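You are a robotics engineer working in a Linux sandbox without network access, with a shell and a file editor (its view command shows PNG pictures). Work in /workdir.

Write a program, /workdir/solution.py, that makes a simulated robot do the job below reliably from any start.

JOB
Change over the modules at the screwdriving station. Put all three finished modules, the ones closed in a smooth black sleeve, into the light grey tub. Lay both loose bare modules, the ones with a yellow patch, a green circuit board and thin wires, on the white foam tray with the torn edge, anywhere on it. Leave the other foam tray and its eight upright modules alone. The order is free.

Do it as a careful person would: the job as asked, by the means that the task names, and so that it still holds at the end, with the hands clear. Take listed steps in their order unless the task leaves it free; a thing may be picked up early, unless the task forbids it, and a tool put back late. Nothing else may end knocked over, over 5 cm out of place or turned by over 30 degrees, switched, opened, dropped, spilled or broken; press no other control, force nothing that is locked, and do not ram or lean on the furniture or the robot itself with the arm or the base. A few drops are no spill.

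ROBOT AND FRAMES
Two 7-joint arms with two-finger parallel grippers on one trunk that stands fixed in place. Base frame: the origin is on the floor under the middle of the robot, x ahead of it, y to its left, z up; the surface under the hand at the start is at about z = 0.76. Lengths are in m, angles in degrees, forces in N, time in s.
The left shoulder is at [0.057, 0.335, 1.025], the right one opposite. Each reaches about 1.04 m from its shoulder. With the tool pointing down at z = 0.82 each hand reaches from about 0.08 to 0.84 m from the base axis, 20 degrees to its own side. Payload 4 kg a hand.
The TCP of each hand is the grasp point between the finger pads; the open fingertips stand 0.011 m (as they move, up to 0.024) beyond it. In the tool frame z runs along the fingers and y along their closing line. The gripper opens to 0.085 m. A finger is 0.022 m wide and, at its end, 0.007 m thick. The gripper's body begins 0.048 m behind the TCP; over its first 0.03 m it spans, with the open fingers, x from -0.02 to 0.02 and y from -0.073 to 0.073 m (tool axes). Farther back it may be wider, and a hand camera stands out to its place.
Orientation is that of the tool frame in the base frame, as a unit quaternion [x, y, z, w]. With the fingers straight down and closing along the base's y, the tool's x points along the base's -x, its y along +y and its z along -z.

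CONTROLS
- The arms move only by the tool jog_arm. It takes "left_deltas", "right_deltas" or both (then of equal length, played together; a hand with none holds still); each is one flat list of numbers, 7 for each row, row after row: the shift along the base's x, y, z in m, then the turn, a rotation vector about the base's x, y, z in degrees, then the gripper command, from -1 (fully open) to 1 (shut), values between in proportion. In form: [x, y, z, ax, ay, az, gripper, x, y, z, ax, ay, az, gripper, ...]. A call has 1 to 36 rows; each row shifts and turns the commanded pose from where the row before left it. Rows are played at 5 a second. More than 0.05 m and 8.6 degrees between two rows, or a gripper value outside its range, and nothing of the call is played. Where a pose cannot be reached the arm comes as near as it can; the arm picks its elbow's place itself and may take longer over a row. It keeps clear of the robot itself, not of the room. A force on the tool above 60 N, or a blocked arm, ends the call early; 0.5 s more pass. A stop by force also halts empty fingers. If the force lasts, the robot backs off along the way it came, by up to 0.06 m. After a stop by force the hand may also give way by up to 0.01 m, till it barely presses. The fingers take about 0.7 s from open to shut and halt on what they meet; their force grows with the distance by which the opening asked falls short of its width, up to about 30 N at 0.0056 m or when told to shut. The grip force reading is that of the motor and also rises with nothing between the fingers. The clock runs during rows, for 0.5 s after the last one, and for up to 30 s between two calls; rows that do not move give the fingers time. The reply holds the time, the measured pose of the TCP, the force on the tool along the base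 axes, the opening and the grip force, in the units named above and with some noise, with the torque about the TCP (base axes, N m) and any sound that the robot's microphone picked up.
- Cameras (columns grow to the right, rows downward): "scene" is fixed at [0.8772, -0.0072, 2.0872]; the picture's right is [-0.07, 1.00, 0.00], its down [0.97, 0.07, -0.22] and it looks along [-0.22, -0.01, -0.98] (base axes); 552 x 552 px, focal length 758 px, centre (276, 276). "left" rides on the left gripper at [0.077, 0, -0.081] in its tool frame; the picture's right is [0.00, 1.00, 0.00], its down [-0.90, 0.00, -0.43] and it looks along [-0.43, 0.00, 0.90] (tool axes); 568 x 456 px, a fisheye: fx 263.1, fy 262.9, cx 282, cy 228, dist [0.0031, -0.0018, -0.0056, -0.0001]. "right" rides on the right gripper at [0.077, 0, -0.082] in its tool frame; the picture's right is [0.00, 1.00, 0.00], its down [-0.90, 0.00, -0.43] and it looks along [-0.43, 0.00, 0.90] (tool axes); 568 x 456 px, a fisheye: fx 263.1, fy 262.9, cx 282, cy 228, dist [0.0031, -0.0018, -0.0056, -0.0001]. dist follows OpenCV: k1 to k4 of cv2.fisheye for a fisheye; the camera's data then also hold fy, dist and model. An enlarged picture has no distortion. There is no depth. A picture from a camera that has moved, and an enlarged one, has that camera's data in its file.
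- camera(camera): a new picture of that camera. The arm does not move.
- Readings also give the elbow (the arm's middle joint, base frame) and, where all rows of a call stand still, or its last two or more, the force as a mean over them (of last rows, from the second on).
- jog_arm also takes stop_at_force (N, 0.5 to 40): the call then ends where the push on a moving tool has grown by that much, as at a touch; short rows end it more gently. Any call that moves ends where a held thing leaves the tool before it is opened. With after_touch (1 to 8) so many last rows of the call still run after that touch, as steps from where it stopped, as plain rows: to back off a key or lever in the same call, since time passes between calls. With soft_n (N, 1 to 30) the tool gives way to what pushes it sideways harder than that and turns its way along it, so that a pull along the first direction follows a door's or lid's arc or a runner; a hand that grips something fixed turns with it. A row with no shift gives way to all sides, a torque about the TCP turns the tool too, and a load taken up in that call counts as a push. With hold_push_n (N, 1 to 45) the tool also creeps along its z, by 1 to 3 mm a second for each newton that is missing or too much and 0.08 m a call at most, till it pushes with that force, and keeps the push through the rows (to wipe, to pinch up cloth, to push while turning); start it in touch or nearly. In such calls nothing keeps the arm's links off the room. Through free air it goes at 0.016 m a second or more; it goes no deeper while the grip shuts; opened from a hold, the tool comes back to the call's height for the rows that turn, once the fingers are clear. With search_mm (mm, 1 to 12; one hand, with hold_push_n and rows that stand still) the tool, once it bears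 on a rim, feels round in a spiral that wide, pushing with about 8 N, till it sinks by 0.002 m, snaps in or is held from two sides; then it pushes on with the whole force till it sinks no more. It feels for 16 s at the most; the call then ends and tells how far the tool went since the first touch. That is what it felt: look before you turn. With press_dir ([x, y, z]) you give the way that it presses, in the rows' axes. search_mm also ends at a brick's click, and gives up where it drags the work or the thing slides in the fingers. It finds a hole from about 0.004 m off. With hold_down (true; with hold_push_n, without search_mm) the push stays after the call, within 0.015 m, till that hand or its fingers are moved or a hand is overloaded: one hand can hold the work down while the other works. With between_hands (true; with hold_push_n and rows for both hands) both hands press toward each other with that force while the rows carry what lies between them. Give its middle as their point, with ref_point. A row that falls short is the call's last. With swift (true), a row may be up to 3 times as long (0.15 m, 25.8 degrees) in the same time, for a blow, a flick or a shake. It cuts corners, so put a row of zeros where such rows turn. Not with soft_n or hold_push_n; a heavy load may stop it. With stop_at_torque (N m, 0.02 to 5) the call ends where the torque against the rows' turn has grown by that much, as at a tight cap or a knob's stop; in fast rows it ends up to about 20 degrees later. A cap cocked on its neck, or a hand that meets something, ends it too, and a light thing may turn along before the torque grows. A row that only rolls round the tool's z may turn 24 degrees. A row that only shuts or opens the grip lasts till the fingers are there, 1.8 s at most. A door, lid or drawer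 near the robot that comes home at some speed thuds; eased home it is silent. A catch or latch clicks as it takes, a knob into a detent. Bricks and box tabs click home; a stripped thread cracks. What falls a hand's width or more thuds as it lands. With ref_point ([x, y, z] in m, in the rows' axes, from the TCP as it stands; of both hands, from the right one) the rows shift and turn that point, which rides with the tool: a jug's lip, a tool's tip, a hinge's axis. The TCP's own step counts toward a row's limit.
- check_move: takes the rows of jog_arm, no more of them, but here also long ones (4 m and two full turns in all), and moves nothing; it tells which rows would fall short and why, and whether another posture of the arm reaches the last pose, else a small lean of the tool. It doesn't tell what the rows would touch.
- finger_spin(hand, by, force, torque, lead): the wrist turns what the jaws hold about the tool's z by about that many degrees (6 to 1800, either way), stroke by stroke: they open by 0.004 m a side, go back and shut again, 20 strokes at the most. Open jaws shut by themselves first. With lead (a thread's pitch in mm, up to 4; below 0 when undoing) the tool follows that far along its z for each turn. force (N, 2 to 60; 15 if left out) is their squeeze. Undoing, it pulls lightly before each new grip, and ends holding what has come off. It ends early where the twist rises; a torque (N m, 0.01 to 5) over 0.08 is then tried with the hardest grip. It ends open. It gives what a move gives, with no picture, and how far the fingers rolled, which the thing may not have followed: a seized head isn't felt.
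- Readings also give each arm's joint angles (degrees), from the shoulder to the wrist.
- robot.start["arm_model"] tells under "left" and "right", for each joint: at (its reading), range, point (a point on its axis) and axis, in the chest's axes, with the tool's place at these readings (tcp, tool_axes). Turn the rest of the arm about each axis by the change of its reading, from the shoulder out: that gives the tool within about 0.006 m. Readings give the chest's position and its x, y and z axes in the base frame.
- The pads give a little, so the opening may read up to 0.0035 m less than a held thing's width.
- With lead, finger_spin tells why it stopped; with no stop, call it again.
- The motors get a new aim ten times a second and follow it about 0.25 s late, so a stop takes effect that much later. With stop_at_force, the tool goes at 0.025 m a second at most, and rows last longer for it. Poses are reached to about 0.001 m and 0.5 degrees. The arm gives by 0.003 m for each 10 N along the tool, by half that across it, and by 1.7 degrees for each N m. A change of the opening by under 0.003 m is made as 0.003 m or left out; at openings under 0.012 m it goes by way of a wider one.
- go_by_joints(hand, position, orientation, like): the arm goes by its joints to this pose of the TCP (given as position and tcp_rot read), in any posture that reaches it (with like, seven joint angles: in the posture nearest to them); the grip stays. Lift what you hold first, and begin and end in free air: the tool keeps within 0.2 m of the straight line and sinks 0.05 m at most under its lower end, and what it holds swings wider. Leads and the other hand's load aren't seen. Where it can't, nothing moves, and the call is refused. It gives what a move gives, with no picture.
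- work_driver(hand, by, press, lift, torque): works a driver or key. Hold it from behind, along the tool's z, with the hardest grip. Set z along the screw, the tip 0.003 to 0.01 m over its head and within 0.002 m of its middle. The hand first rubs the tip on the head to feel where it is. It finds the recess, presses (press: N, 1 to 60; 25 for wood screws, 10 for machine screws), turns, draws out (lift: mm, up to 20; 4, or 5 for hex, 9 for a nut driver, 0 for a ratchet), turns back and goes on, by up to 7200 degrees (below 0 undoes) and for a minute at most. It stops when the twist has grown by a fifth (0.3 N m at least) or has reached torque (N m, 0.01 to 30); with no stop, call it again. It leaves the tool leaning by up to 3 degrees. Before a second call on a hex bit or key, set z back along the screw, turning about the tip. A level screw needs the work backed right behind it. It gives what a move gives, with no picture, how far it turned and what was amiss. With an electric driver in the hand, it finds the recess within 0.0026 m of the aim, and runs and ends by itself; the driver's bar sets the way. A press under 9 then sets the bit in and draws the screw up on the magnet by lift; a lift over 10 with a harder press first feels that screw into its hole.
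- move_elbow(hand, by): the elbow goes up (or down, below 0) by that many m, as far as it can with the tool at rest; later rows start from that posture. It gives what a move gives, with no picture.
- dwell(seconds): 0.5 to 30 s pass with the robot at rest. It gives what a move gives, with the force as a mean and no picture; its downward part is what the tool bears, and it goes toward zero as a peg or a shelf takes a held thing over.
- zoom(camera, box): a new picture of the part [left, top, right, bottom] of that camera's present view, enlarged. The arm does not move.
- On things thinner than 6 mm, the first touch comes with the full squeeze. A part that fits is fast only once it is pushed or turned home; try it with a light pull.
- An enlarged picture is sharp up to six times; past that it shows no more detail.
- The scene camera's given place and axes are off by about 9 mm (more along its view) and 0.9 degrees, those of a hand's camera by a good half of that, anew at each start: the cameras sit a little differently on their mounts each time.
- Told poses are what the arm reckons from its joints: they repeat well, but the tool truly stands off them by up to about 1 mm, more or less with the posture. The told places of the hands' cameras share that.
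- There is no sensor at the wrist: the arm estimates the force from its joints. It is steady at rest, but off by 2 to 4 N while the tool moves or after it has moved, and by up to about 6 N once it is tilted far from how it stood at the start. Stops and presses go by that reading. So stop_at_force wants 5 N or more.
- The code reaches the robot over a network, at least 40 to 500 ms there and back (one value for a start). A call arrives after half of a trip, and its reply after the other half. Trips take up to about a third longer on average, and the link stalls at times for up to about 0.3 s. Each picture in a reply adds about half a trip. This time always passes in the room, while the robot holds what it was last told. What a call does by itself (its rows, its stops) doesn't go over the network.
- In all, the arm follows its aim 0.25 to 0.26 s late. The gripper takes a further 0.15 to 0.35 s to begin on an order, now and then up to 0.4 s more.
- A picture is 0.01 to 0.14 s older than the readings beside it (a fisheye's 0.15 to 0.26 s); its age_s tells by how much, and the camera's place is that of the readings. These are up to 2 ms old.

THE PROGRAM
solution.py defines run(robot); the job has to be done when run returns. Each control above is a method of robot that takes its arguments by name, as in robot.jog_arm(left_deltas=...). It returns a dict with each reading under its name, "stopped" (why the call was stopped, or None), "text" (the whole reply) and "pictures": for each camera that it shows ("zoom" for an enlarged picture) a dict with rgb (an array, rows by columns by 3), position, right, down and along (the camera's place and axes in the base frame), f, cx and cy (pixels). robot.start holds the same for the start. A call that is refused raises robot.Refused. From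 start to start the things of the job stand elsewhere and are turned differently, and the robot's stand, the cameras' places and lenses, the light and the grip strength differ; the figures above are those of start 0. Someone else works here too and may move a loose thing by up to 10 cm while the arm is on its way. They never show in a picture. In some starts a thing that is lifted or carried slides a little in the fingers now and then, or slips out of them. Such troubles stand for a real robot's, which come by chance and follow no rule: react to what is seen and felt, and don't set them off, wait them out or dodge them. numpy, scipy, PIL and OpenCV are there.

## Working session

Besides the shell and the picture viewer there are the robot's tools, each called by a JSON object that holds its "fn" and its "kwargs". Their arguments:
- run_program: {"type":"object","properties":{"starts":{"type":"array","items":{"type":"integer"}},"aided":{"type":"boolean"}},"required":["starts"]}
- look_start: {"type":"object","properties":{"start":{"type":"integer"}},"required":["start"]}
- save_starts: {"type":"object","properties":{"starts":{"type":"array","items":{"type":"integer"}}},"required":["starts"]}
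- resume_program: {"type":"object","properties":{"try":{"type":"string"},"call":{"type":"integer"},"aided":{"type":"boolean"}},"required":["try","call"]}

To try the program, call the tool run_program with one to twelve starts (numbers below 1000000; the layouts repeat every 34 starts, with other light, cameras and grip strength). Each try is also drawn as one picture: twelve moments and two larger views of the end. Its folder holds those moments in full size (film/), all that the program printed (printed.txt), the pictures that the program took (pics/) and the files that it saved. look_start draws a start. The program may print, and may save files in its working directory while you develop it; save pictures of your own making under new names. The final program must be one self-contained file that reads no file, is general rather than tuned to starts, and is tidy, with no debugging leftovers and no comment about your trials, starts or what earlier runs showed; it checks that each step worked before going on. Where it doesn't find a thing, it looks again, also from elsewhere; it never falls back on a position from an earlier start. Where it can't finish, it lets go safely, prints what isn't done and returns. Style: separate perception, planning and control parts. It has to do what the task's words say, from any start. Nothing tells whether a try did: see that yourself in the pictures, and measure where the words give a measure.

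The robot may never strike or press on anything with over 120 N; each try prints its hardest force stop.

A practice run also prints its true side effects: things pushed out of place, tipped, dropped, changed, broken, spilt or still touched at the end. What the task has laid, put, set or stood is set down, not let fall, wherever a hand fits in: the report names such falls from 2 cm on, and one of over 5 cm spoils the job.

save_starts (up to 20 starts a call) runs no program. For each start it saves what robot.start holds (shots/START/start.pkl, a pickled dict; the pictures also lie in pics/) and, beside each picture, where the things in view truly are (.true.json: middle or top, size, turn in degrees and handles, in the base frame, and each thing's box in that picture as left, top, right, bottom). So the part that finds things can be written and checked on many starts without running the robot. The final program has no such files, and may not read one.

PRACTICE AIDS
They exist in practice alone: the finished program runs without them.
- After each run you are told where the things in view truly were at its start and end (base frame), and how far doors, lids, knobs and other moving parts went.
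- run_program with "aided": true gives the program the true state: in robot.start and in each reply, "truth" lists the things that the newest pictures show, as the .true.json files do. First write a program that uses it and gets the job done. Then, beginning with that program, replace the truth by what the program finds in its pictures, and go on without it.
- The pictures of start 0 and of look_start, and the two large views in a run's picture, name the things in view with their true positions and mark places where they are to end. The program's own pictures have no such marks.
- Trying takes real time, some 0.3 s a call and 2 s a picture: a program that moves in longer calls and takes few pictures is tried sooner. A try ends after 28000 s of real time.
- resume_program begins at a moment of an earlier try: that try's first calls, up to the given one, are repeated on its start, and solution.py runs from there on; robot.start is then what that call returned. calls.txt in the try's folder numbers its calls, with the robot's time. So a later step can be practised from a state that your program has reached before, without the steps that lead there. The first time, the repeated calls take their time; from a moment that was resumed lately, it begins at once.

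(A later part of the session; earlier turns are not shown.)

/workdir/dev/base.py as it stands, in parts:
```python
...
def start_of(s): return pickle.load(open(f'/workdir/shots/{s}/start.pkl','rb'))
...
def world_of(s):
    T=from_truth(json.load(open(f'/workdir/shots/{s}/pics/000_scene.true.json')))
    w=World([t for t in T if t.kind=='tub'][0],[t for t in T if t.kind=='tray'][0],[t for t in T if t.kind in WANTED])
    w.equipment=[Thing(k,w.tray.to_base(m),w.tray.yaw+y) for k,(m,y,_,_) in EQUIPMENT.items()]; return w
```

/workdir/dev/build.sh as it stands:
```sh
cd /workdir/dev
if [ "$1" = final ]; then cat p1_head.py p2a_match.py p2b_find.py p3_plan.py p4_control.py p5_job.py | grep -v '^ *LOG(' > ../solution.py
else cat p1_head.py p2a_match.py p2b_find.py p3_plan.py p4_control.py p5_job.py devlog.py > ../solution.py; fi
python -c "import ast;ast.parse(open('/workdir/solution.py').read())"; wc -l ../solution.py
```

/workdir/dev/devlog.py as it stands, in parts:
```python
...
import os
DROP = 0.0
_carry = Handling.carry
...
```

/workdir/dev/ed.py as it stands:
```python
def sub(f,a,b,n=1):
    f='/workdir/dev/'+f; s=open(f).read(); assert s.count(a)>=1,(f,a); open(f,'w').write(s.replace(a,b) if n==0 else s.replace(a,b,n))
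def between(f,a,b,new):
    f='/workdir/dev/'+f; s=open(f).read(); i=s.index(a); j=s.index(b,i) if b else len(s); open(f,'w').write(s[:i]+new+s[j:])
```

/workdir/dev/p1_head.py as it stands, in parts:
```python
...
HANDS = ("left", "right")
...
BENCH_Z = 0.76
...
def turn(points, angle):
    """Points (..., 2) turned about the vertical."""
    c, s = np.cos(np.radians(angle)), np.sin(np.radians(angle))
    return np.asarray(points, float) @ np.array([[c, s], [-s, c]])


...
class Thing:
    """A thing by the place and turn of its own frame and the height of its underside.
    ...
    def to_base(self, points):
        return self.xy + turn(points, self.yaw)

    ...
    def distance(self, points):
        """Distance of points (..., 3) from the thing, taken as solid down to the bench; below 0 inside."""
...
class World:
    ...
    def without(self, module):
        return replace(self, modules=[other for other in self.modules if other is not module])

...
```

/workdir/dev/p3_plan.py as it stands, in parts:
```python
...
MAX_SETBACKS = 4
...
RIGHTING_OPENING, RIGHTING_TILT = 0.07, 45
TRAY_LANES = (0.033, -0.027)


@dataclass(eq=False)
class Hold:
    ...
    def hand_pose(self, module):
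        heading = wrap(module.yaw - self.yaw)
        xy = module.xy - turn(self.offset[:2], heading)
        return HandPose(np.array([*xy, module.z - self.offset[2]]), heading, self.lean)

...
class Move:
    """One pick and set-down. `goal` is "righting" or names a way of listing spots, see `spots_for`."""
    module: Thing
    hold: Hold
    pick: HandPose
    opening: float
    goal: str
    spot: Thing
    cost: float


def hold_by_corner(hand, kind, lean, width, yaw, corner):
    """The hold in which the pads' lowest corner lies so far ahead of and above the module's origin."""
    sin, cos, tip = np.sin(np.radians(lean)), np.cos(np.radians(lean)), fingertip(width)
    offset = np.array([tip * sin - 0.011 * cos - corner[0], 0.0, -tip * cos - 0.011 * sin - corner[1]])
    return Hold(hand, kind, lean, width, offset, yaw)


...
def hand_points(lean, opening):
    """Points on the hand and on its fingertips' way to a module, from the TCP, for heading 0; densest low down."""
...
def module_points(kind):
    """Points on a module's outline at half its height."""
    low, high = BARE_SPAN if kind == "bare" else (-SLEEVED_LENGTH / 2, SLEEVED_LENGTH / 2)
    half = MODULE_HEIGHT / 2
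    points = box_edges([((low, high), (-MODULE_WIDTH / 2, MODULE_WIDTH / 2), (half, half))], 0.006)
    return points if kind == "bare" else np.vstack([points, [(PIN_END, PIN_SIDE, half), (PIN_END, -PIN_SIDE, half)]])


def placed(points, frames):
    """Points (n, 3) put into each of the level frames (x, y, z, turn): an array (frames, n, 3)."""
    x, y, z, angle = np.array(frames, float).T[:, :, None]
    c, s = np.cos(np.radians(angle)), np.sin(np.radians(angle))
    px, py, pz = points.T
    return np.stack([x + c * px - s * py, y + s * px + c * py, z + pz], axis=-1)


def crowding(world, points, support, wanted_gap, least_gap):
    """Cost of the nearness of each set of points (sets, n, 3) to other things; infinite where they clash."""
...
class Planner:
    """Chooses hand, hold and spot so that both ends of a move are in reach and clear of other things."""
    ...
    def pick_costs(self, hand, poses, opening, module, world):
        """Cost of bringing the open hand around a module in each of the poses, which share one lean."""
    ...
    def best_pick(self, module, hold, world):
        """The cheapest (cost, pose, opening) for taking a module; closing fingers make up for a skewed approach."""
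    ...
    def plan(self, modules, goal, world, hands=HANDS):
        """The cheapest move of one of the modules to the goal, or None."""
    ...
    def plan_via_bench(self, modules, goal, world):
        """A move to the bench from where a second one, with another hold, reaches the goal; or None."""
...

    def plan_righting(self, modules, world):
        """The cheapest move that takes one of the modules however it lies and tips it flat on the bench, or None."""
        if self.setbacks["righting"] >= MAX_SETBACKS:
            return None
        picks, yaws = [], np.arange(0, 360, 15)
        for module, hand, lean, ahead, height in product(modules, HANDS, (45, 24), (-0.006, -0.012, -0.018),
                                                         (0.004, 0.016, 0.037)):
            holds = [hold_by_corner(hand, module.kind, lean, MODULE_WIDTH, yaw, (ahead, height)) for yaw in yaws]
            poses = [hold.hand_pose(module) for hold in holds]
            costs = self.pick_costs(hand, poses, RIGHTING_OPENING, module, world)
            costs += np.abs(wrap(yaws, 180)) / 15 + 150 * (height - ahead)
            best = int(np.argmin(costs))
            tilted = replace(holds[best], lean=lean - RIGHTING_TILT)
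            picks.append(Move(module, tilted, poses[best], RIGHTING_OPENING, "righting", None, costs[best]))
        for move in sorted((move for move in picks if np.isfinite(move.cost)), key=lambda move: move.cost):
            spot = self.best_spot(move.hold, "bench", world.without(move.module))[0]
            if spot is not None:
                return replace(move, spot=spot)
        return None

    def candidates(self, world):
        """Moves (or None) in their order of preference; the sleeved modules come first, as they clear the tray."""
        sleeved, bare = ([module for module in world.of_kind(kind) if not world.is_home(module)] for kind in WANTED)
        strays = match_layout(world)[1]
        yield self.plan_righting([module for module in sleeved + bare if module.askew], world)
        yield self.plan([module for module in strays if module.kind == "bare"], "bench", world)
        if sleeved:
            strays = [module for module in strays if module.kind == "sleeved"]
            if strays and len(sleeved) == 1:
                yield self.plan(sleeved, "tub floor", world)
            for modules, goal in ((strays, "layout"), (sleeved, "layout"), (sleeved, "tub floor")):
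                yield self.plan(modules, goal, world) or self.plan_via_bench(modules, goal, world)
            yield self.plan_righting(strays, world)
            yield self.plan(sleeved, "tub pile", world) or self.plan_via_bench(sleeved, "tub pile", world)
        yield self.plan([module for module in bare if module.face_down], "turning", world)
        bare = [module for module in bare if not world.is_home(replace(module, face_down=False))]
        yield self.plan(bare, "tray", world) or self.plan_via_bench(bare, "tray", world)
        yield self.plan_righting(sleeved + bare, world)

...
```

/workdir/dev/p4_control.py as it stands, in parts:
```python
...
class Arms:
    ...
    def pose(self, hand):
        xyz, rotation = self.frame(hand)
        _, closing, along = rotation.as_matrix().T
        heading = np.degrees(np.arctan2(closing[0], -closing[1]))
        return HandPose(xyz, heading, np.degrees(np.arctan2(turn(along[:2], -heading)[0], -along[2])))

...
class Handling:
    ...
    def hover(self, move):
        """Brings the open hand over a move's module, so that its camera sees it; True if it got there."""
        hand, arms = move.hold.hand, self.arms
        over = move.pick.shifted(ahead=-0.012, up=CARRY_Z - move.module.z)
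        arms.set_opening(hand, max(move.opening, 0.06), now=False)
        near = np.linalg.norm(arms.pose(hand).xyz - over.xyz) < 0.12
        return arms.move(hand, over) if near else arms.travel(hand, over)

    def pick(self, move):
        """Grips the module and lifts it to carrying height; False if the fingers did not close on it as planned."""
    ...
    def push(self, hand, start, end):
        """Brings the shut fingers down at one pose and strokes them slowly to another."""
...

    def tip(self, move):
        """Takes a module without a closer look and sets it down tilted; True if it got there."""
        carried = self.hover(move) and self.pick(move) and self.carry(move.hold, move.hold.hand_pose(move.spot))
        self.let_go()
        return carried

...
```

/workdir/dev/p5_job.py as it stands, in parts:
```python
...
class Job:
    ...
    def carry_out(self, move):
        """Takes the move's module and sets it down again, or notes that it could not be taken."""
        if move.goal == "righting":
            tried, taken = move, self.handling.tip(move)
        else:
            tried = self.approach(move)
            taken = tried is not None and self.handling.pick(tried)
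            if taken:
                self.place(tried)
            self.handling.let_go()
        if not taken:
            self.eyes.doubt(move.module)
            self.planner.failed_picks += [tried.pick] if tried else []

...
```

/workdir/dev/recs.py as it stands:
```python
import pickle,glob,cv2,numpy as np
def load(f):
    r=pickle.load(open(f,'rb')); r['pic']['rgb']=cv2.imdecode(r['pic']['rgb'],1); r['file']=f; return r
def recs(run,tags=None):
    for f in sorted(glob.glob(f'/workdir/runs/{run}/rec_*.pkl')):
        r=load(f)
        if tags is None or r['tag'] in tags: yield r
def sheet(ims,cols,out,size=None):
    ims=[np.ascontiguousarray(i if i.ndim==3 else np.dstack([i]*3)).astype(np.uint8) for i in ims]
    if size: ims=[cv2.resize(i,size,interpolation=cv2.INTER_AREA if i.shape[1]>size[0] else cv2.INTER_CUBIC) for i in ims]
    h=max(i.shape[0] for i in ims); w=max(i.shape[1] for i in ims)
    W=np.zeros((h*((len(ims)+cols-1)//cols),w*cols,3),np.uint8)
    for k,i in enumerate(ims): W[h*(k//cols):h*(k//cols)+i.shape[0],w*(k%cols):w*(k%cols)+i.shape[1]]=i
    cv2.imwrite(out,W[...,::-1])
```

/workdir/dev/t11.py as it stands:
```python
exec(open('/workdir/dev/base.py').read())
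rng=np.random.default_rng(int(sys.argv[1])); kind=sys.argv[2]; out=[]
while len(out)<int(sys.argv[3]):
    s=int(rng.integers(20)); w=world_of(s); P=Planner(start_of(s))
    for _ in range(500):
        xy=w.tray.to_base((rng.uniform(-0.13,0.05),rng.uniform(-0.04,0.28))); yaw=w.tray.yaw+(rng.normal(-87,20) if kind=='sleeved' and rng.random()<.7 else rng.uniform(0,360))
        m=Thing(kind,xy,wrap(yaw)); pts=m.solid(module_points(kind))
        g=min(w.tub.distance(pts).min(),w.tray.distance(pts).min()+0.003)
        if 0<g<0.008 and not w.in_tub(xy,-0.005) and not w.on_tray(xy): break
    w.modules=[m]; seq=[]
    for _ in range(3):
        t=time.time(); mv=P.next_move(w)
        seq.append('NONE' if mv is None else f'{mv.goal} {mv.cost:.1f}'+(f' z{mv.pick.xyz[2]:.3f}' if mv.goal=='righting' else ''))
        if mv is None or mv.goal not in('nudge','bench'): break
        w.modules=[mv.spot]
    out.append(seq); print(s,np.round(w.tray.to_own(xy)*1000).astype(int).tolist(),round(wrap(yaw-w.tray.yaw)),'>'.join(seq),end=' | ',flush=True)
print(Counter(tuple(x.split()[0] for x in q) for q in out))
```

```bash
cd /workdir && cat dev/base.py && bash dev/build.sh && (python dev/tplan.py 0 1 2 3 4 5 6 7 8 9 > /tmp/a.txt & python dev/tplan.py 10 11 12 13 14 15 16 17 18 19 > /tmp/b.txt; wait; cat /tmp/a.txt /tmp/b.txt); diff bak4/p3_plan.py dev/p3_plan.py
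```

```text
import sys,time,json,pickle; sys.path.insert(0,'/workdir/dev')
from recs import *
for _f in 'p1_head p2a_match p2b_find p3_plan p4_control p5_job'.split(): exec(open(f'/workdir/dev/{_f}.py').read())
exec(open('/workdir/dev/devlog.py').read().replace("open('log.txt', 'w')","sys.stdout"))
cv2.setNumThreads(1); np.set_printoptions(suppress=True,linewidth=200,precision=3)
def axes_of(p): return np.array([p['right'],p['down'],p['along']])
def start_of(s): return pickle.load(open(f'/workdir/shots/{s}/start.pkl','rb'))
def tool_of(s,hand,p):
    st=start_of(s); q=st['pictures'][hand]; R0=Rotation.from_quat(st[hand+'_tcp_rot']).as_matrix()
    A=axes_of(q)@R0; t=R0.T@(q['position']-st[hand+'_position'])
    R=Rotation.from_matrix(axes_of(p).T@A); return p['position']-R.apply(t),R
def side(view,t,cell=0.0005,half=0.045,mid=(0,0)):
    low=t.to_base(mid)-half; n=int(2*half/cell)
    c,s=view.flatten(low,(n,n),cell,t.z+LEVELS[t.kind]); d=paint(view.shapes(t),low,(n,n),cell,ground_colour(t.z))
    o=c*(0.5+0.5*s[...,None]); o2=o.copy(); o2[cv2.Canny(np.uint8(d),20,40)>0]=(255,0,255)
    return np.hstack([o2,o])[::-1,::-1]
def world_of(s):
    T=from_truth(json.load(open(f'/workdir/shots/{s}/pics/000_scene.true.json')))
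    w=World([t for t in T if t.kind=='tub'][0],[t for t in T if t.kind=='tray'][0],[t for t in T if t.kind in WANTED])
    w.equipment=[Thing(k,w.tray.to_base(m),w.tray.yaw+y) for k,(m,y,_,_) in EQUIPMENT.items()]; return w
1436 ../solution.py
0 5 s:l l24 h-48 w35/59 lay c0.2 g142,267 1s | s:r l42 h3 w39/63 lay c1.7 g39,221 0s | s:r l33 h3 w39/63 lay c2.0 g8,221 0s | b:r l33 h26 w35/59 tra c0.3 g255,23 0s | b:r l33 h104 w35/59 tra c1.1 g191,54 0s
1 5 s:l l24 h-48 w35/59 lay c0.2 g128,269 0s | s:r l30 h-5 w39/63 lay c1.4 g54,223 0s | s:r l30 h-5 w39/63 lay c1.7 g9,223 0s | b:r l24 h-1 w35/59 tra c0.3 g227,54 0s | b:r l18 h102 w35/59 tra c0.8 g241,12 0s
2 5 s:l l24 h-26 w35/59 lay c0.2 g127,268 0s | s:r l36 h-1 w39/63 lay c1.6 g47,222 1s | s:r l30 h-1 w39/63 lay c1.6 g10,222 0s | b:r l24 h4 w35/59 tra c0.2 g167,30 0s | b:r l24 h77 w35/59 tra c0.3 g193,54 0s
3 5 s:l l24 h-57 w35/59 lay c0.3 g95,268 0s | s:r l36 h-1 w39/63 lay c1.6 g47,222 0s | s:r l30 h-1 w39/63 lay c1.6 g9,222 0s | b:r l27 h23 w35/59 tra c0.1 g272,28 0s | b:r l30 h84 w35/59 tra c0.8 g138,60 0s
4 5 s:l l24 h-32 w35/59 lay c0.2 g74,267 0s | s:r l33 h0 w39/63 lay c1.5 g51,222 0s | s:r l30 h0 w39/63 lay c1.6 g10,222 0s | b:r l24 h15 w35/59 tra c0.1 g138,30 0s | b:r l24 h114 w35/59 tra c1.0 g183,54 0s
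5 5 s:l l27 h-7 w35/59 lay c0.6 g85,267 1s | s:r l30 h-5 w39/63 lay c1.4 g54,222 0s | s:r l30 h-5 w39/63 lay c1.5 g10,222 0s | b:r l24 h-2 w35/59 tra c0.3 g379,54 0s | b:r l21 h89 w35/47 tra c1.5 g160,11 0s
6 5 s:l l24 h-66 w35/59 lay c0.4 g120,267 0s | s:r l30 h-1 w39/63 lay c1.4 g54,221 0s | s:r l30 h-1 w39/63 lay c1.7 g9,221 0s | b:r l24 h67 w35/59 tra c0.2 g182,30 0s | b:r l24 h97 w35/59 tra c0.6 g238,54 0s
7 5 s:l l24 h-97 w35/59 lay c0.7 g171,269 0s | s:r l30 h-2 w39/63 lay c1.4 g54,223 0s | s:r l30 h-2 w39/63 lay c1.7 g9,223 0s | b:r l24 h45 w35/59 tra c0.1 g297,54 0s | b:r l21 h87 w35/59 tra c0.7 g135,11 0s
8 5 s:r l33 h63 w35/59 lay c1.1 g54,265 1s | s:r l33 h2 w39/63 lay c1.5 g51,223 0s | s:r l30 h2 w39/63 lay c1.8 g9,223 0s | b:r l24 h41 w35/59 tra c0.1 g209,54 0s | b:r l24 h19 w35/59 tra c0.3 g353,30 0s
9 5 s:l l24 h-88 w35/59 lay c0.6 g77,268 0s | s:r l42 h-1 w39/63 lay c1.7 g39,222 0s | s:r l33 h-1 w39/63 lay c2.0 g8,222 0s | b:r l24 h41 w35/59 tra c0.1 g59,54 0s | b:r l21 h62 w35/59 tra c0.3 g223,11 0s
10 5 s:l l24 h-17 w35/59 lay c0.2 g91,267 1s | s:r l45 h-3 w39/63 lay c1.9 g34,222 0s | s:r l33 h-3 w39/63 lay c2.7 g8,221 0s | b:l l45 h-50 w35/59 tra c0.7 g247,54 0s | b:r l21 h-37 w35/59 tra c1.2 g318,11 0s
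11 5 s:l l30 h-92 w35/59 lay c0.9 g170,267 0s | s:r l30 h-7 w39/63 lay c1.4 g54,223 0s | s:r l30 h-7 w39/63 lay c1.6 g9,223 0s | b:r l24 h10 w35/59 tra c0.1 g120,54 0s | b:r l42 h90 w35/59 tra c1.4 g188,14 0s
12 5 s:r l21 h11 w35/59 lay c0.4 g115,267 0s | s:r l30 h-4 w39/63 lay c1.4 g54,221 0s | s:r l30 h-4 w39/63 lay c1.6 g10,221 0s | b:r l24 h43 w35/59 tra c0.1 g168,30 0s | b:r l24 h-22 w35/59 tra c0.4 g78,64 0s
13 5 s:l l24 h-14 w35/59 lay c0.3 g37,268 1s | s:r l30 h-6 w39/63 lay c1.4 g54,223 0s | s:r l30 h-6 w39/63 lay c1.7 g9,223 0s | b:r l24 h2 w35/59 tra c0.4 g361,30 0s | b:l l45 h-79 w35/59 tra c1.0 g177,55 0s
14 5 s:l l24 h-1 w35/59 lay c0.5 g171,269 0s | s:r l39 h1 w39/63 lay c1.6 g43,223 0s | s:r l30 h1 w39/63 lay c1.6 g10,223 0s | b:r l27 h-7 w35/59 tra c0.5 g240,28 0s | b:r l24 h107 w35/59 tra c1.1 g100,54 0s
15 5 s:l l24 h-72 w35/59 lay c0.4 g104,269 0s | s:r l42 h2 w39/63 lay c1.7 g39,223 0s | s:r l33 h2 w39/63 lay c2.0 g9,223 0s | b:r l30 h25 w35/59 tra c0.2 g66,26 0s | b:r l33 h4 w35/59 tra c0.5 g221,59 0s
16 5 s:l l24 h-63 w35/59 lay c0.3 g72,268 0s | s:r l39 h-3 w39/63 lay c1.7 g43,222 0s | s:r l30 h-3 w39/63 lay c2.0 g8,221 0s | b:r l24 h44 w35/59 tra c0.1 g230,54 0s | b:r l24 h-4 w35/59 tra c0.2 g87,30 0s
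17 5 s:l l24 h30 w35/59 lay c0.9 g69,269 1s | s:r l33 h-3 w39/63 lay c1.6 g51,223 0s | s:r l30 h-3 w39/63 lay c1.7 g10,223 0s | b:l l36 h-20 w35/59 tra c0.5 g219,58 0s | b:r l24 h-35 w35/59 tra c1.1 g235,30 0s
18 5 s:l l27 h-55 w35/59 lay c0.4 g67,268 0s | s:r l30 h-4 w39/63 lay c1.4 g54,223 0s | s:r l30 h-4 w39/63 lay c1.6 g9,223 0s | b:r l24 h12 w35/59 tra c0.1 g249,30 0s | b:r l24 h45 w35/59 tra c0.2 g120,64 0s
19 5 s:l l24 h-64 w35/59 lay c0.3 g98,268 0s | s:r l33 h-6 w39/63 lay c1.5 g51,223 0s | s:r l30 h-6 w39/63 lay c1.6 g10,223 0s | b:r l24 h-21 w35/59 tra c0.6 g206,54 0s | b:r l36 h96 w35/59 tra c1.1 g169,20 0s
91,93c91,94
<     """Points on the hand and between its pads, from the TCP, for heading 0: dense low down, sparse higher up."""
<     rotation, tip = HandPose(np.zeros(3), 0, lean).rotation, fingertip(opening)
<     boxes = gripper_boxes(opening) + [((-0.011, 0.011), (-opening / 2, opening / 2), (tip, tip))]
---
>     """Points on the hand and on its fingertips' way to a module, from the TCP, for heading 0; densest low down."""
>     rotation = HandPose(np.zeros(3), 0, lean).rotation
>     boxes = gripper_boxes(opening) + [((-0.011, 0.011), (-gap / 2 - 0.0075, gap / 2 + 0.0075), (fingertip(gap),) * 2)
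>                                       for gap in np.linspace(opening, min(opening, MODULE_WIDTH), 3)]
```

View /workdir/start0/pics/000_scene.png

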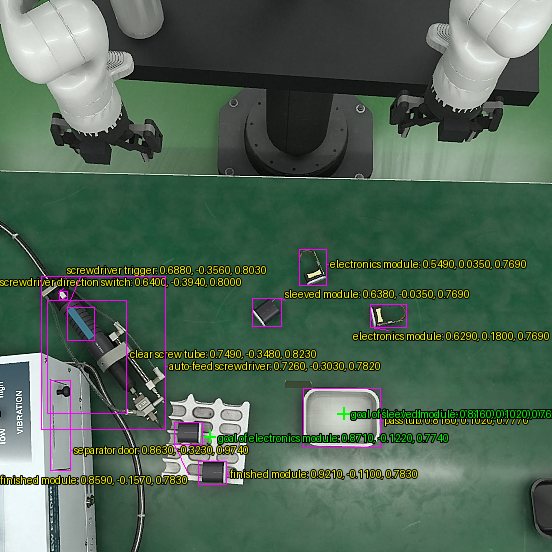

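```bash
cd /workdir && mkdir -p bak5 && cp dev/p*.py bak5/ && cat dev/ed.py && cat > /tmp/e.py <<'EOF'
exec(open('/workdir/dev/ed.py').read())
sub('p3_plan','''TRAY_LANES = (0.033, -0.027)
''','''TRAY_LANES = (0.033, -0.027)
# A module on the bench is first nudged into the open if taking it costs more than this.
CRAMPED_COST = 3.5
''')
sub('p3_plan','''    """One pick and set-down. `goal` is "righting" or names a way of listing spots, see `spots_for`."""''',
'''    """One pick and set-down, or one stroke. `goal` is "nudge", "righting" or a kind of spot, see `spots_for`."""''')
sub('p3_plan','''    def plan_righting(self, modules, world):''','''    def strokes(self, module, direction, world):
        """Strokes of the shut fingers that slide a hemmed-in module in one direction until it lies in the open."""
        steps = np.arange(-15, 33)
        line = [replace(module, xy=module.xy + turn((0.004 * step, 0), direction)) for step in steps]
        body = placed(module_points(module.kind), [(*spot.xy, spot.z, spot.yaw) for spot in line])
        tightness = crowding(world.without(module), body[steps >= 0], module.z, 0.03, -0.005)
        length = int(np.argmax(tightness < 0.3))
        if length == 0 or np.isinf(tightness[:length]).any():
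            return
        for hand, lean, heading in product(HANDS, (24, 45), range(-90, 91, 30)):
            hold = hold_by_corner(hand, module.kind, lean, 0.0, module.yaw - heading, (0, 0.003))
            poses = [*map(hold.hand_pose, line)]
            fingers = placed(hand_points(lean, 0.0), [(*pose.xyz, pose.heading) for pose in poses])
            first = int(np.argmax(module.distance(fingers[1:]).min(axis=1) < 0.004))
            last = first + length + 2
            cost = self.pick_costs(hand, poses[first:last + 1], 0.0, module, world).max() + length / 10 + lean / 40
            yield Move(module, hold, poses[first], 0.0, "nudge", line[last], cost)

    def plan_nudge(self, modules, world):
        """The cheapest stroke that frees one of the modules on the bench, or None."""
        if self.setbacks["nudge"] >= MAX_SETBACKS:
            return None
        moves = [move for module, direction in product(modules, range(0, 360, 10)) if module.z == BENCH_Z
                 for move in self.strokes(module, direction, world) if np.isfinite(move.cost)]
        return min(moves, key=lambda move: move.cost, default=None)

    def plan_towards(self, modules, goal, world):
        """A move of one of the modules to the goal or, where that is cramped or impossible, a step towards it."""
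        move = self.plan(modules, goal, world) or self.plan_via_bench(modules, goal, world)
        if move is None:
            return self.plan_nudge(modules, world)
        cramped = self.best_pick(move.module, move.hold, world)[0] > CRAMPED_COST
        return self.plan_nudge([move.module] if cramped else [], world) or move

    def plan_righting(self, modules, world):''')
sub('p3_plan','yield self.plan(modules, goal, world) or self.plan_via_bench(modules, goal, world)','yield self.plan_towards(modules, goal, world)')
sub('p3_plan','yield self.plan(sleeved, "tub pile", world) or self.plan_via_bench(sleeved, "tub pile", world)','yield self.plan_towards(sleeved, "tub pile", world)')
sub('p3_plan','yield self.plan(bare, "tray", world) or self.plan_via_bench(bare, "tray", world)','yield self.plan_towards(bare, "tray", world)')
sub('p4_control','''    def tip(self, move):''','''    def nudge(self, move):
        """Slides a module along the bench with the shut fingers; True if the hand got there."""
        there = self.hover(move)
        if there:
            self.push(move.hold.hand, move.pick, move.hold.hand_pose(move.spot))
        return there

    def tip(self, move):''')
sub('p5_job','''            tried, taken = move, self.handling.tip(move)
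''','''            tried, taken = move, self.handling.tip(move)
        elif move.goal == "nudge":
            tried, taken = move, self.handling.nudge(move)
''')
EOF
python /tmp/e.py && bash dev/build.sh && (time python dev/t11.py 1 sleeved 40 > /tmp/a.txt & python dev/t11.py 2 bare 30 > /tmp/b.txt; wait; cat /tmp/a.txt; echo; cat /tmp/b.txt)
```

```text
def sub(f,a,b,n=1):
    f='/workdir/dev/'+f; s=open(f).read(); assert s.count(a)>=1,(f,a); open(f,'w').write(s.replace(a,b) if n==0 else s.replace(a,b,n))
def between(f,a,b,new):
    f='/workdir/dev/'+f; s=open(f).read(); i=s.index(a); j=s.index(b,i) if b else len(s); open(f,'w').write(s[:i]+new+s[j:])Traceback (most recent call last):
  File "/tmp/e.py", line 2, in <module>
    sub('p3_plan','''TRAY_LANES = (0.033, -0.027)
    ~~~^^^^^^^^^^^^^^^^^^^^^^^^^^^^^^^^^^^^^^^^^^
    ''','''TRAY_LANES = (0.033, -0.027)
    ^^^^^^^^^^^^^^^^^^^^^^^^^^^^^^^^^^^
    # A module on the bench is first nudged into the open if taking it costs more than this.
    ^^^^^^^^^^^^^^^^^^^^^^^^^^^^^^^^^^^^^^^^^^^^^^^^^^^^^^^^^^^^^^^^^^^^^^^^^^^^^^^^^^^^^^^^
    CRAMPED_COST = 3.5
    ^^^^^^^^^^^^^^^^^^
    ''')
    ^^^^
  File "<string>", line 2, in sub
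FileNotFoundError: [Errno 2] No such file or directory: '/workdir/dev/p3_plan'
```

```bash
cd /workdir && sed -i "s/'p3_plan'/'p3_plan.py'/; s/'p4_control'/'p4_control.py'/; s/'p5_job'/'p5_job.py'/" /tmp/e.py && python /tmp/e.py && bash dev/build.sh && (time python dev/t11.py 1 sleeved 40 > /tmp/a.txt & python dev/t11.py 2 bare 30 > /tmp/b.txt; wait; cat /tmp/a.txt; echo; cat /tmp/b.txt)
```

```text
1481 ../solution.py
9 [10, 156] 14 nudge 2.7>nudge 2.7>nudge 2.7 | 10 [18, 179] 69 bench 3.1>layout 1.4 | 11 [-96, -14] -50 layout 7.8 | 16 [19, 243] -71 bench 6.3>layout 1.4 | 13 [-64, 103] -107 layout 0.7 | 15 [-93, 51] -97 layout 3.1 | 18 [5, 102] -77 nudge 2.9>bench 2.0>layout 0.3 | 11 [-93, 73] -72 nudge 1.5>nudge 1.3>nudge 1.3 | 19 [-91, 63] -97 layout 4.0 | 2 [-51, 93] 111 layout 3.1 | 9 [-80, 95] -99 layout 3.0 | 10 [13, 176] -95 bench 3.4>layout 1.4 | 1 [-54, 131] -108 layout 0.7 | 3 [-65, 134] -73 nudge 2.4>nudge 1.3>nudge 1.1 | 17 [25, 255] -148 layout 2.6 | 18 [24, 98] -115 layout 3.5 | 3 [-15, 98] -59 nudge 3.3>nudge 1.6>nudge 2.1 | 15 [-117, 159] 51 layout 1.0 | 17 [21, 197] 3 layout 0.4 | 11 [-97, 52] -71 nudge 2.4>nudge 1.7>nudge 1.4 | 2 [-95, 78] -72 layout 2.2 | 10 [18, 225] -14 righting 5.9 z0.800 | 15 [-95, 61] -173 layout 0.4 | 7 [-88, 89] -94 layout 1.7 | 10 [-101, 76] 124 layout 0.6 | 12 [19, 265] 163 layout 2.4 | 10 [14, 170] -129 bench 6.7>layout 1.4 | 16 [19, 171] -80 nudge 2.5>nudge 2.7>nudge 2.7 | 3 [-43, 103] -106 layout 1.7 | 12 [-94, -35] -74 righting 4.6 z0.800 | 19 [-101, -7] -50 nudge 4.4>layout 0.4 | 4 [-13, 140] 4 nudge 1.9>nudge 1.9>nudge 1.9 | 15 [-47, 138] -75 nudge 2.7>layout 0.8 | 4 [-8, 103] -66 layout 3.4 | 6 [-109, 140] -86 layout 2.3 | 16 [-120, 146] -105 layout 2.1 | 11 [-33, 98] 30 nudge 2.0>nudge 1.4>nudge 1.4 | 19 [-64, 102]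 -95 layout 1.5 | 12 [-90, -38] -93 layout 7.9 | 6 [18, 178] -61 nudge 3.5>nudge 3.5>nudge 3.5 | Counter({('layout',): 22, ('nudge', 'nudge', 'nudge'): 9, ('bench', 'layout'): 4, ('righting',): 2, ('nudge', 'layout'): 2, ('nudge', 'bench', 'layout'): 1})

16 [30, 208] 115 righting 7.3 z0.800 | 5 [-123, 185] 164 tray 3.3 | 5 [-120, 274] 161 nudge 6.3>bench 3.2>tray 0.5 | 17 [-92, 140] -83 tray 1.4 | 13 [-129, 250] -118 nudge 2.1>tray 1.9 | 1 [-8, 118] -31 tray 1.0 | 4 [-127, 213] -98 nudge 2.8>tray 2.3 | 14 [-87, -16] -92 righting 6.7 z0.800 | 12 [-100, 75] 32 tray 0.8 | 0 [-91, -33] 116 righting 4.6 z0.800 | 5 [-121, 127] 93 tray 0.8 | 15 [-68, 118] 25 tray 0.8 | 19 [35, 221] 124 righting 6.3 z0.800 | 6 [22, 125] 135 tray 1.0 | 4 [2, 161] 4 nudge 2.4>nudge 2.4>nudge 2.4 | 19 [-87, 15] -150 nudge 4.9>nudge 2.8>nudge 2.9 | 9 [-84, 47] 171 tray 3.5 | 4 [-45, 143] 2 nudge 2.9>nudge 1.7>nudge 1.7 | 13 [-116, 10] 52 tray 0.3 | 15 [-53, 94] 52 nudge 2.3>tray 2.2 | 15 [24, 171] -143 nudge 4.7>nudge 5.3>nudge 5.2 | 16 [31, 133] -115 tray 1.5 | 7 [-104, 142] -170 tray 3.0 | 13 [-74, 80] 93 tray 3.3 | 15 [-59, 135] -134 nudge 1.8>tray 0.9 | 12 [-92, 42] 144 nudge 2.4>tray 2.3 | 12 [-104, 141] -5 nudge 2.2>nudge 1.4>nudge 1.4 | 2 [28, 105] -162 nudge 3.3>tray 1.1 | 0 [-46, 116] 149 nudge 2.1>nudge 2.0>nudge 2.0 | 14 [14, 92] -179 nudge 4.2>nudge 0.9>tray 0.2 | Counter({('tray',): 12, ('nudge', 'tray'): 6, ('nudge', 'nudge', 'nudge'): 6, ('righting',): 4, ('nudge', 'bench', 'tray'): 1, ('nudge', 'nudge', 'tray'): 1})
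real	0m55.205s
user	0m53.864s
sys	0m1.001s
```

```bash
cd /workdir && cat > /tmp/e.py <<'EOF'
exec(open('/workdir/dev/ed.py').read())
between('p3_plan.py','    def strokes(self','    def plan_nudge(','''    def strokes(self, module, direction, world):
        """Strokes of the shut fingers that slide a hemmed-in module in one direction until it lies in the open."""
        line = [replace(module, xy=module.xy + turn((0.004 * step, 0), direction)) for step in range(-20, 33)]
        ahead = line[20:]
        body = placed(module_points(module.kind), [(*spot.xy, spot.z, spot.yaw) for spot in ahead])
        tightness = crowding(world.without(module), body, module.z, 0.035, -0.005)
        length = int(np.argmax(tightness < 0.3))
        if length == 0 or np.isinf(tightness[:length]).any():
            return
        for hand, lean, heading in product(HANDS, (24, 45), range(-90, 91, 30)):
            hold = hold_by_corner(hand, module.kind, lean, 0.0, module.yaw - heading, (0, 0.003))
            poses = [*map(hold.hand_pose, line)]
            fingers = placed(hand_points(lean, 0.0), [(*pose.xyz, pose.heading) for pose in poses])
            first = int(np.argmax(module.distance(fingers[1:]).min(axis=1) < 0.003))
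            costs = self.pick_costs(hand, poses[first:first + length + 1], 0.0, module, world)
            yield Move(module, hold, poses[first], 0.0, "nudge", ahead[length], costs.max() + length / 10 + lean / 40)

''')
sub('p4_control.py','''        there = self.hover(move)
        if there:
            self.push(move.hold.hand, move.pick, move.hold.hand_pose(move.spot))
''','''        there, stroke = self.hover(move), (*(move.spot.xy - move.module.xy), 0)
        if there:
            self.push(move.hold.hand, move.pick, replace(move.pick, xyz=move.pick.xyz + stroke))
''')
EOF
python /tmp/e.py && bash dev/build.sh && (time python dev/t11.py 1 sleeved 40 > /tmp/a.txt & python dev/t11.py 2 bare 30 > /tmp/b.txt; wait; cat /tmp/a.txt; echo; cat /tmp/b.txt)
```

```text
1480 ../solution.py
9 [10, 156] 14 nudge 2.3>layout 3.6 | 10 [18, 179] 69 bench 3.1>layout 1.4 | 11 [-96, -14] -50 nudge 7.7>layout 0.6 | 16 [19, 243] -71 bench 6.3>layout 1.4 | 13 [-64, 103] -107 layout 0.7 | 15 [-93, 51] -97 layout 3.1 | 18 [5, 102] -77 nudge 3.1>bench 1.4>layout 0.3 | 11 [-93, 73] -72 nudge 1.6>layout 2.0 | 19 [-91, 63] -97 layout 4.0 | 2 [-51, 93] 111 layout 3.1 | 9 [-80, 95] -99 layout 3.0 | 10 [13, 176] -95 bench 3.4>layout 1.4 | 1 [-54, 131] -108 layout 0.7 | 3 [-65, 134] -73 nudge 2.5>layout 1.5 | 17 [25, 255] -148 layout 2.6 | 18 [24, 98] -115 layout 3.5 | 3 [-15, 98] -59 nudge 3.5>bench 1.6>layout 0.3 | 15 [-117, 159] 51 layout 1.0 | 17 [21, 197] 3 layout 0.4 | 11 [-97, 52] -71 nudge 2.6>layout 2.0 | 2 [-95, 78] -72 layout 2.2 | 10 [18, 225] -14 righting 5.9 z0.800 | 15 [-95, 61] -173 layout 0.4 | 7 [-88, 89] -94 layout 1.7 | 10 [-101, 76] 124 layout 0.6 | 12 [19, 265] 163 layout 2.4 | 10 [14, 170] -129 bench 6.7>layout 1.4 | 16 [19, 171] -80 nudge 2.6>bench 2.1>layout 1.4 | 3 [-43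, 103] -106 layout 1.7 | 12 [-94, -35] -74 righting 4.6 z0.800 | 19 [-101, -7] -50 nudge 3.8>layout 0.3 | 4 [-13, 140] 4 nudge 2.0>layout 2.8 | 15 [-47, 138] -75 nudge 2.9>layout 0.7 | 4 [-8, 103] -66 layout 3.4 | 6 [-109, 140] -86 layout 2.3 | 16 [-120, 146] -105 layout 2.1 | 11 [-33, 98] 30 nudge 2.3>layout 0.7 | 19 [-64, 102] -95 layout 1.5 | 12 [-90, -38] -93 layout 7.9 | 6 [18, 178] -61 nudge 3.2>layout 8.4 | Counter({('layout',): 21, ('nudge', 'layout'): 10, ('bench', 'layout'): 4, ('nudge', 'bench', 'layout'): 3, ('righting',): 2})

16 [30, 208] 115 righting 7.3 z0.800 | 5 [-123, 185] 164 tray 3.3 | 5 [-120, 274] 161 nudge 6.4>tray 3.4 | 17 [-92, 140] -83 tray 1.4 | 13 [-129, 250] -118 nudge 2.4>tray 0.1 | 1 [-8, 118] -31 tray 1.0 | 4 [-127, 213] -98 nudge 2.9>tray 0.5 | 14 [-87, -16] -92 righting 6.7 z0.800 | 12 [-100, 75] 32 tray 0.8 | 0 [-91, -33] 116 righting 4.6 z0.800 | 5 [-121, 127] 93 tray 0.8 | 15 [-68, 118] 25 tray 0.8 | 19 [35, 221] 124 righting 6.3 z0.800 | 6 [22, 125] 135 tray 1.0 | 4 [2, 161] 4 nudge 2.5>tray 3.0 | 19 [-87, 15] -150 tray 5.0 | 9 [-84, 47] 171 tray 3.5 | 4 [-45, 143] 2 nudge 3.0>tray 3.4 | 13 [-116, 10] 52 tray 0.3 | 15 [-53, 94] 52 nudge 2.6>tray 0.6 | 15 [24, 171] -143 nudge 3.3>tray 4.1 | 16 [31, 133] -115 tray 1.5 | 7 [-104, 142] -170 tray 3.0 | 13 [-74, 80] 93 tray 3.3 | 15 [-59, 135] -134 nudge 1.9>tray 0.3 | 12 [-92, 42] 144 nudge 3.4>tray 0.7 | 12 [-104, 141] -5 nudge 2.6>tray 0.4 | 2 [28, 105] -162 nudge 4.0>tray 1.3 | 0 [-46, 116] 149 nudge 2.3>tray 1.1 | 14 [14, 92] -179 nudge 4.1>tray 0.2 | Counter({('tray',): 13, ('nudge', 'tray'): 13, ('righting',): 4})
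real	0m37.348s
user	0m36.198s
sys	0m1.030s
```

```bash
cd /workdir && cat > dev/t12.py <<'EOF'
exec(open('/workdir/dev/base.py').read())
ims=[]
for s,kind,xy,yaw in [(12,'sleeved',(-94,-35),-74),(12,'sleeved',(-90,-38),-93),(14,'bare',(-87,-16),-92),(0,'bare',(-91,-33),116),(10,'sleeved',(18,225),-14),(16,'bare',(30,208),115)]:
    w=world_of(s); P=Planner(start_of(s)); m=Thing(kind,w.tray.to_base(np.array(xy)/1000),w.tray.yaw+yaw); w.modules=[m]
    o=[]
    for d in range(0,360,10):
        mv=list(P.strokes(m,d,w))
        if mv: o.append((d,round(float(min(x.cost for x in mv)),1)))
    print(s,kind,o)
    g=m.xy-0.15+np.dstack(np.indices((300,300)))/1000; pts=np.dstack([g,np.full((300,300),BENCH_Z+0.005)])
    im=np.zeros((300,300,3),np.uint8)
    for t,c in [(w.tub,(200,200,200)),(w.tray,(255,255,255)),(w.equipment[0],(255,0,0)),(w.equipment[1],(255,100,0)),(m,(0,0,255))]: im[t.distance(pts)<0]=c
    ims.append(im)
cv2.imwrite('/workdir/dev/o.png',np.vstack([np.hstack(ims[:3]),np.hstack(ims[3:])]))
EOF
python dev/t12.py
```

```text
12 sleeved [(100, inf), (110, inf), (120, inf), (130, inf), (140, inf), (150, inf), (160, inf), (170, inf), (180, inf), (190, inf), (200, inf), (210, inf)]
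12 sleeved [(100, inf), (110, inf), (120, inf), (130, inf), (140, inf), (150, inf), (160, inf), (170, inf), (180, inf), (190, inf), (200, inf)]
14 bare [(100, inf), (110, inf), (120, inf), (130, inf), (140, inf), (150, inf), (160, inf), (170, inf), (180, inf), (190, inf), (200, inf)]
0 bare [(100, inf), (110, inf), (120, inf), (130, inf), (140, inf), (150, inf), (160, inf), (170, inf), (180, inf), (190, inf), (200, inf), (210, inf), (220, inf)]
10 sleeved [(0, inf), (10, inf), (20, inf), (30, inf), (40, inf), (50, inf), (60, inf), (70, inf), (80, inf), (90, inf), (100, inf), (110, inf), (260, inf), (270, inf), (280, inf), (290, inf), (300, inf), (310, inf), (320, inf), (330, inf), (340, inf), (350, inf)]
16 bare [(0, inf), (10, inf), (20, inf), (30, inf), (40, inf), (50, inf), (60, inf), (70, inf), (80, inf), (90, inf), (100, inf), (280, inf), (290, inf), (300, inf), (310, inf), (320, inf), (330, inf), (340, inf), (350, inf)]
```

View /workdir/dev/o.png

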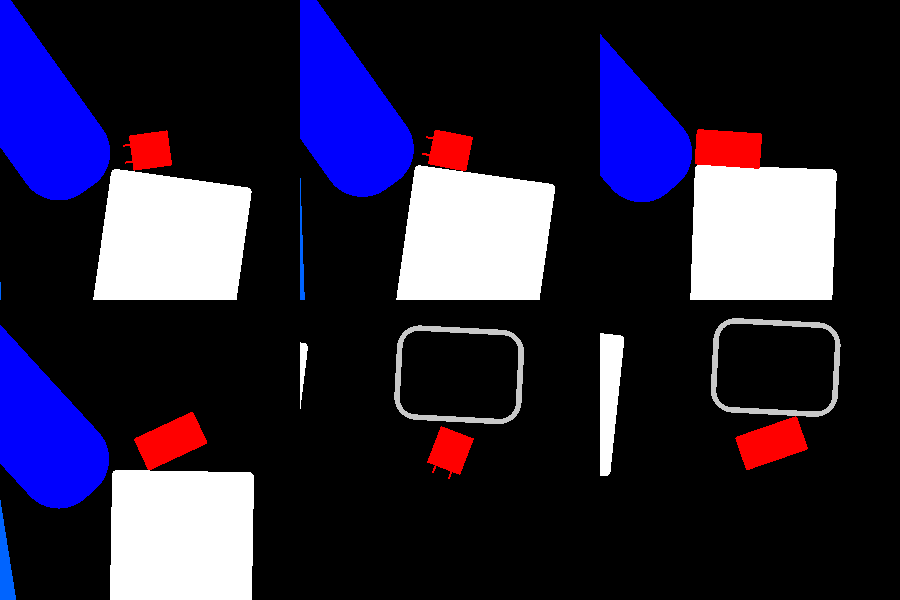

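```bash
cd /workdir && sed -i 's/^DROP = 0.0/DROP = 0.3/' dev/devlog.py && echo 'CRAMPED_COST = 0.0' >> dev/devlog.py && bash dev/build.sh && cat dev/moves.sh
```

```text
1481 ../solution.py
for d in "$@"; do echo "== $d"; grep -h '^FLIP\|^move\|^REGROUP\|^PICK\|left the tool\|^search\|^lumps \[(' $d/log.txt | sed 's/stopped: stopped in row//; s/; the commanded.*one//; s/,z0.7[0-9]*//; s/the held thing left the tool/SLIP/;s/ t [0-9.]*$//;s/^move //;s/heading /h/;s/lean /l/' | cut -c1-100 | tr '\n' '|'; echo; done
```

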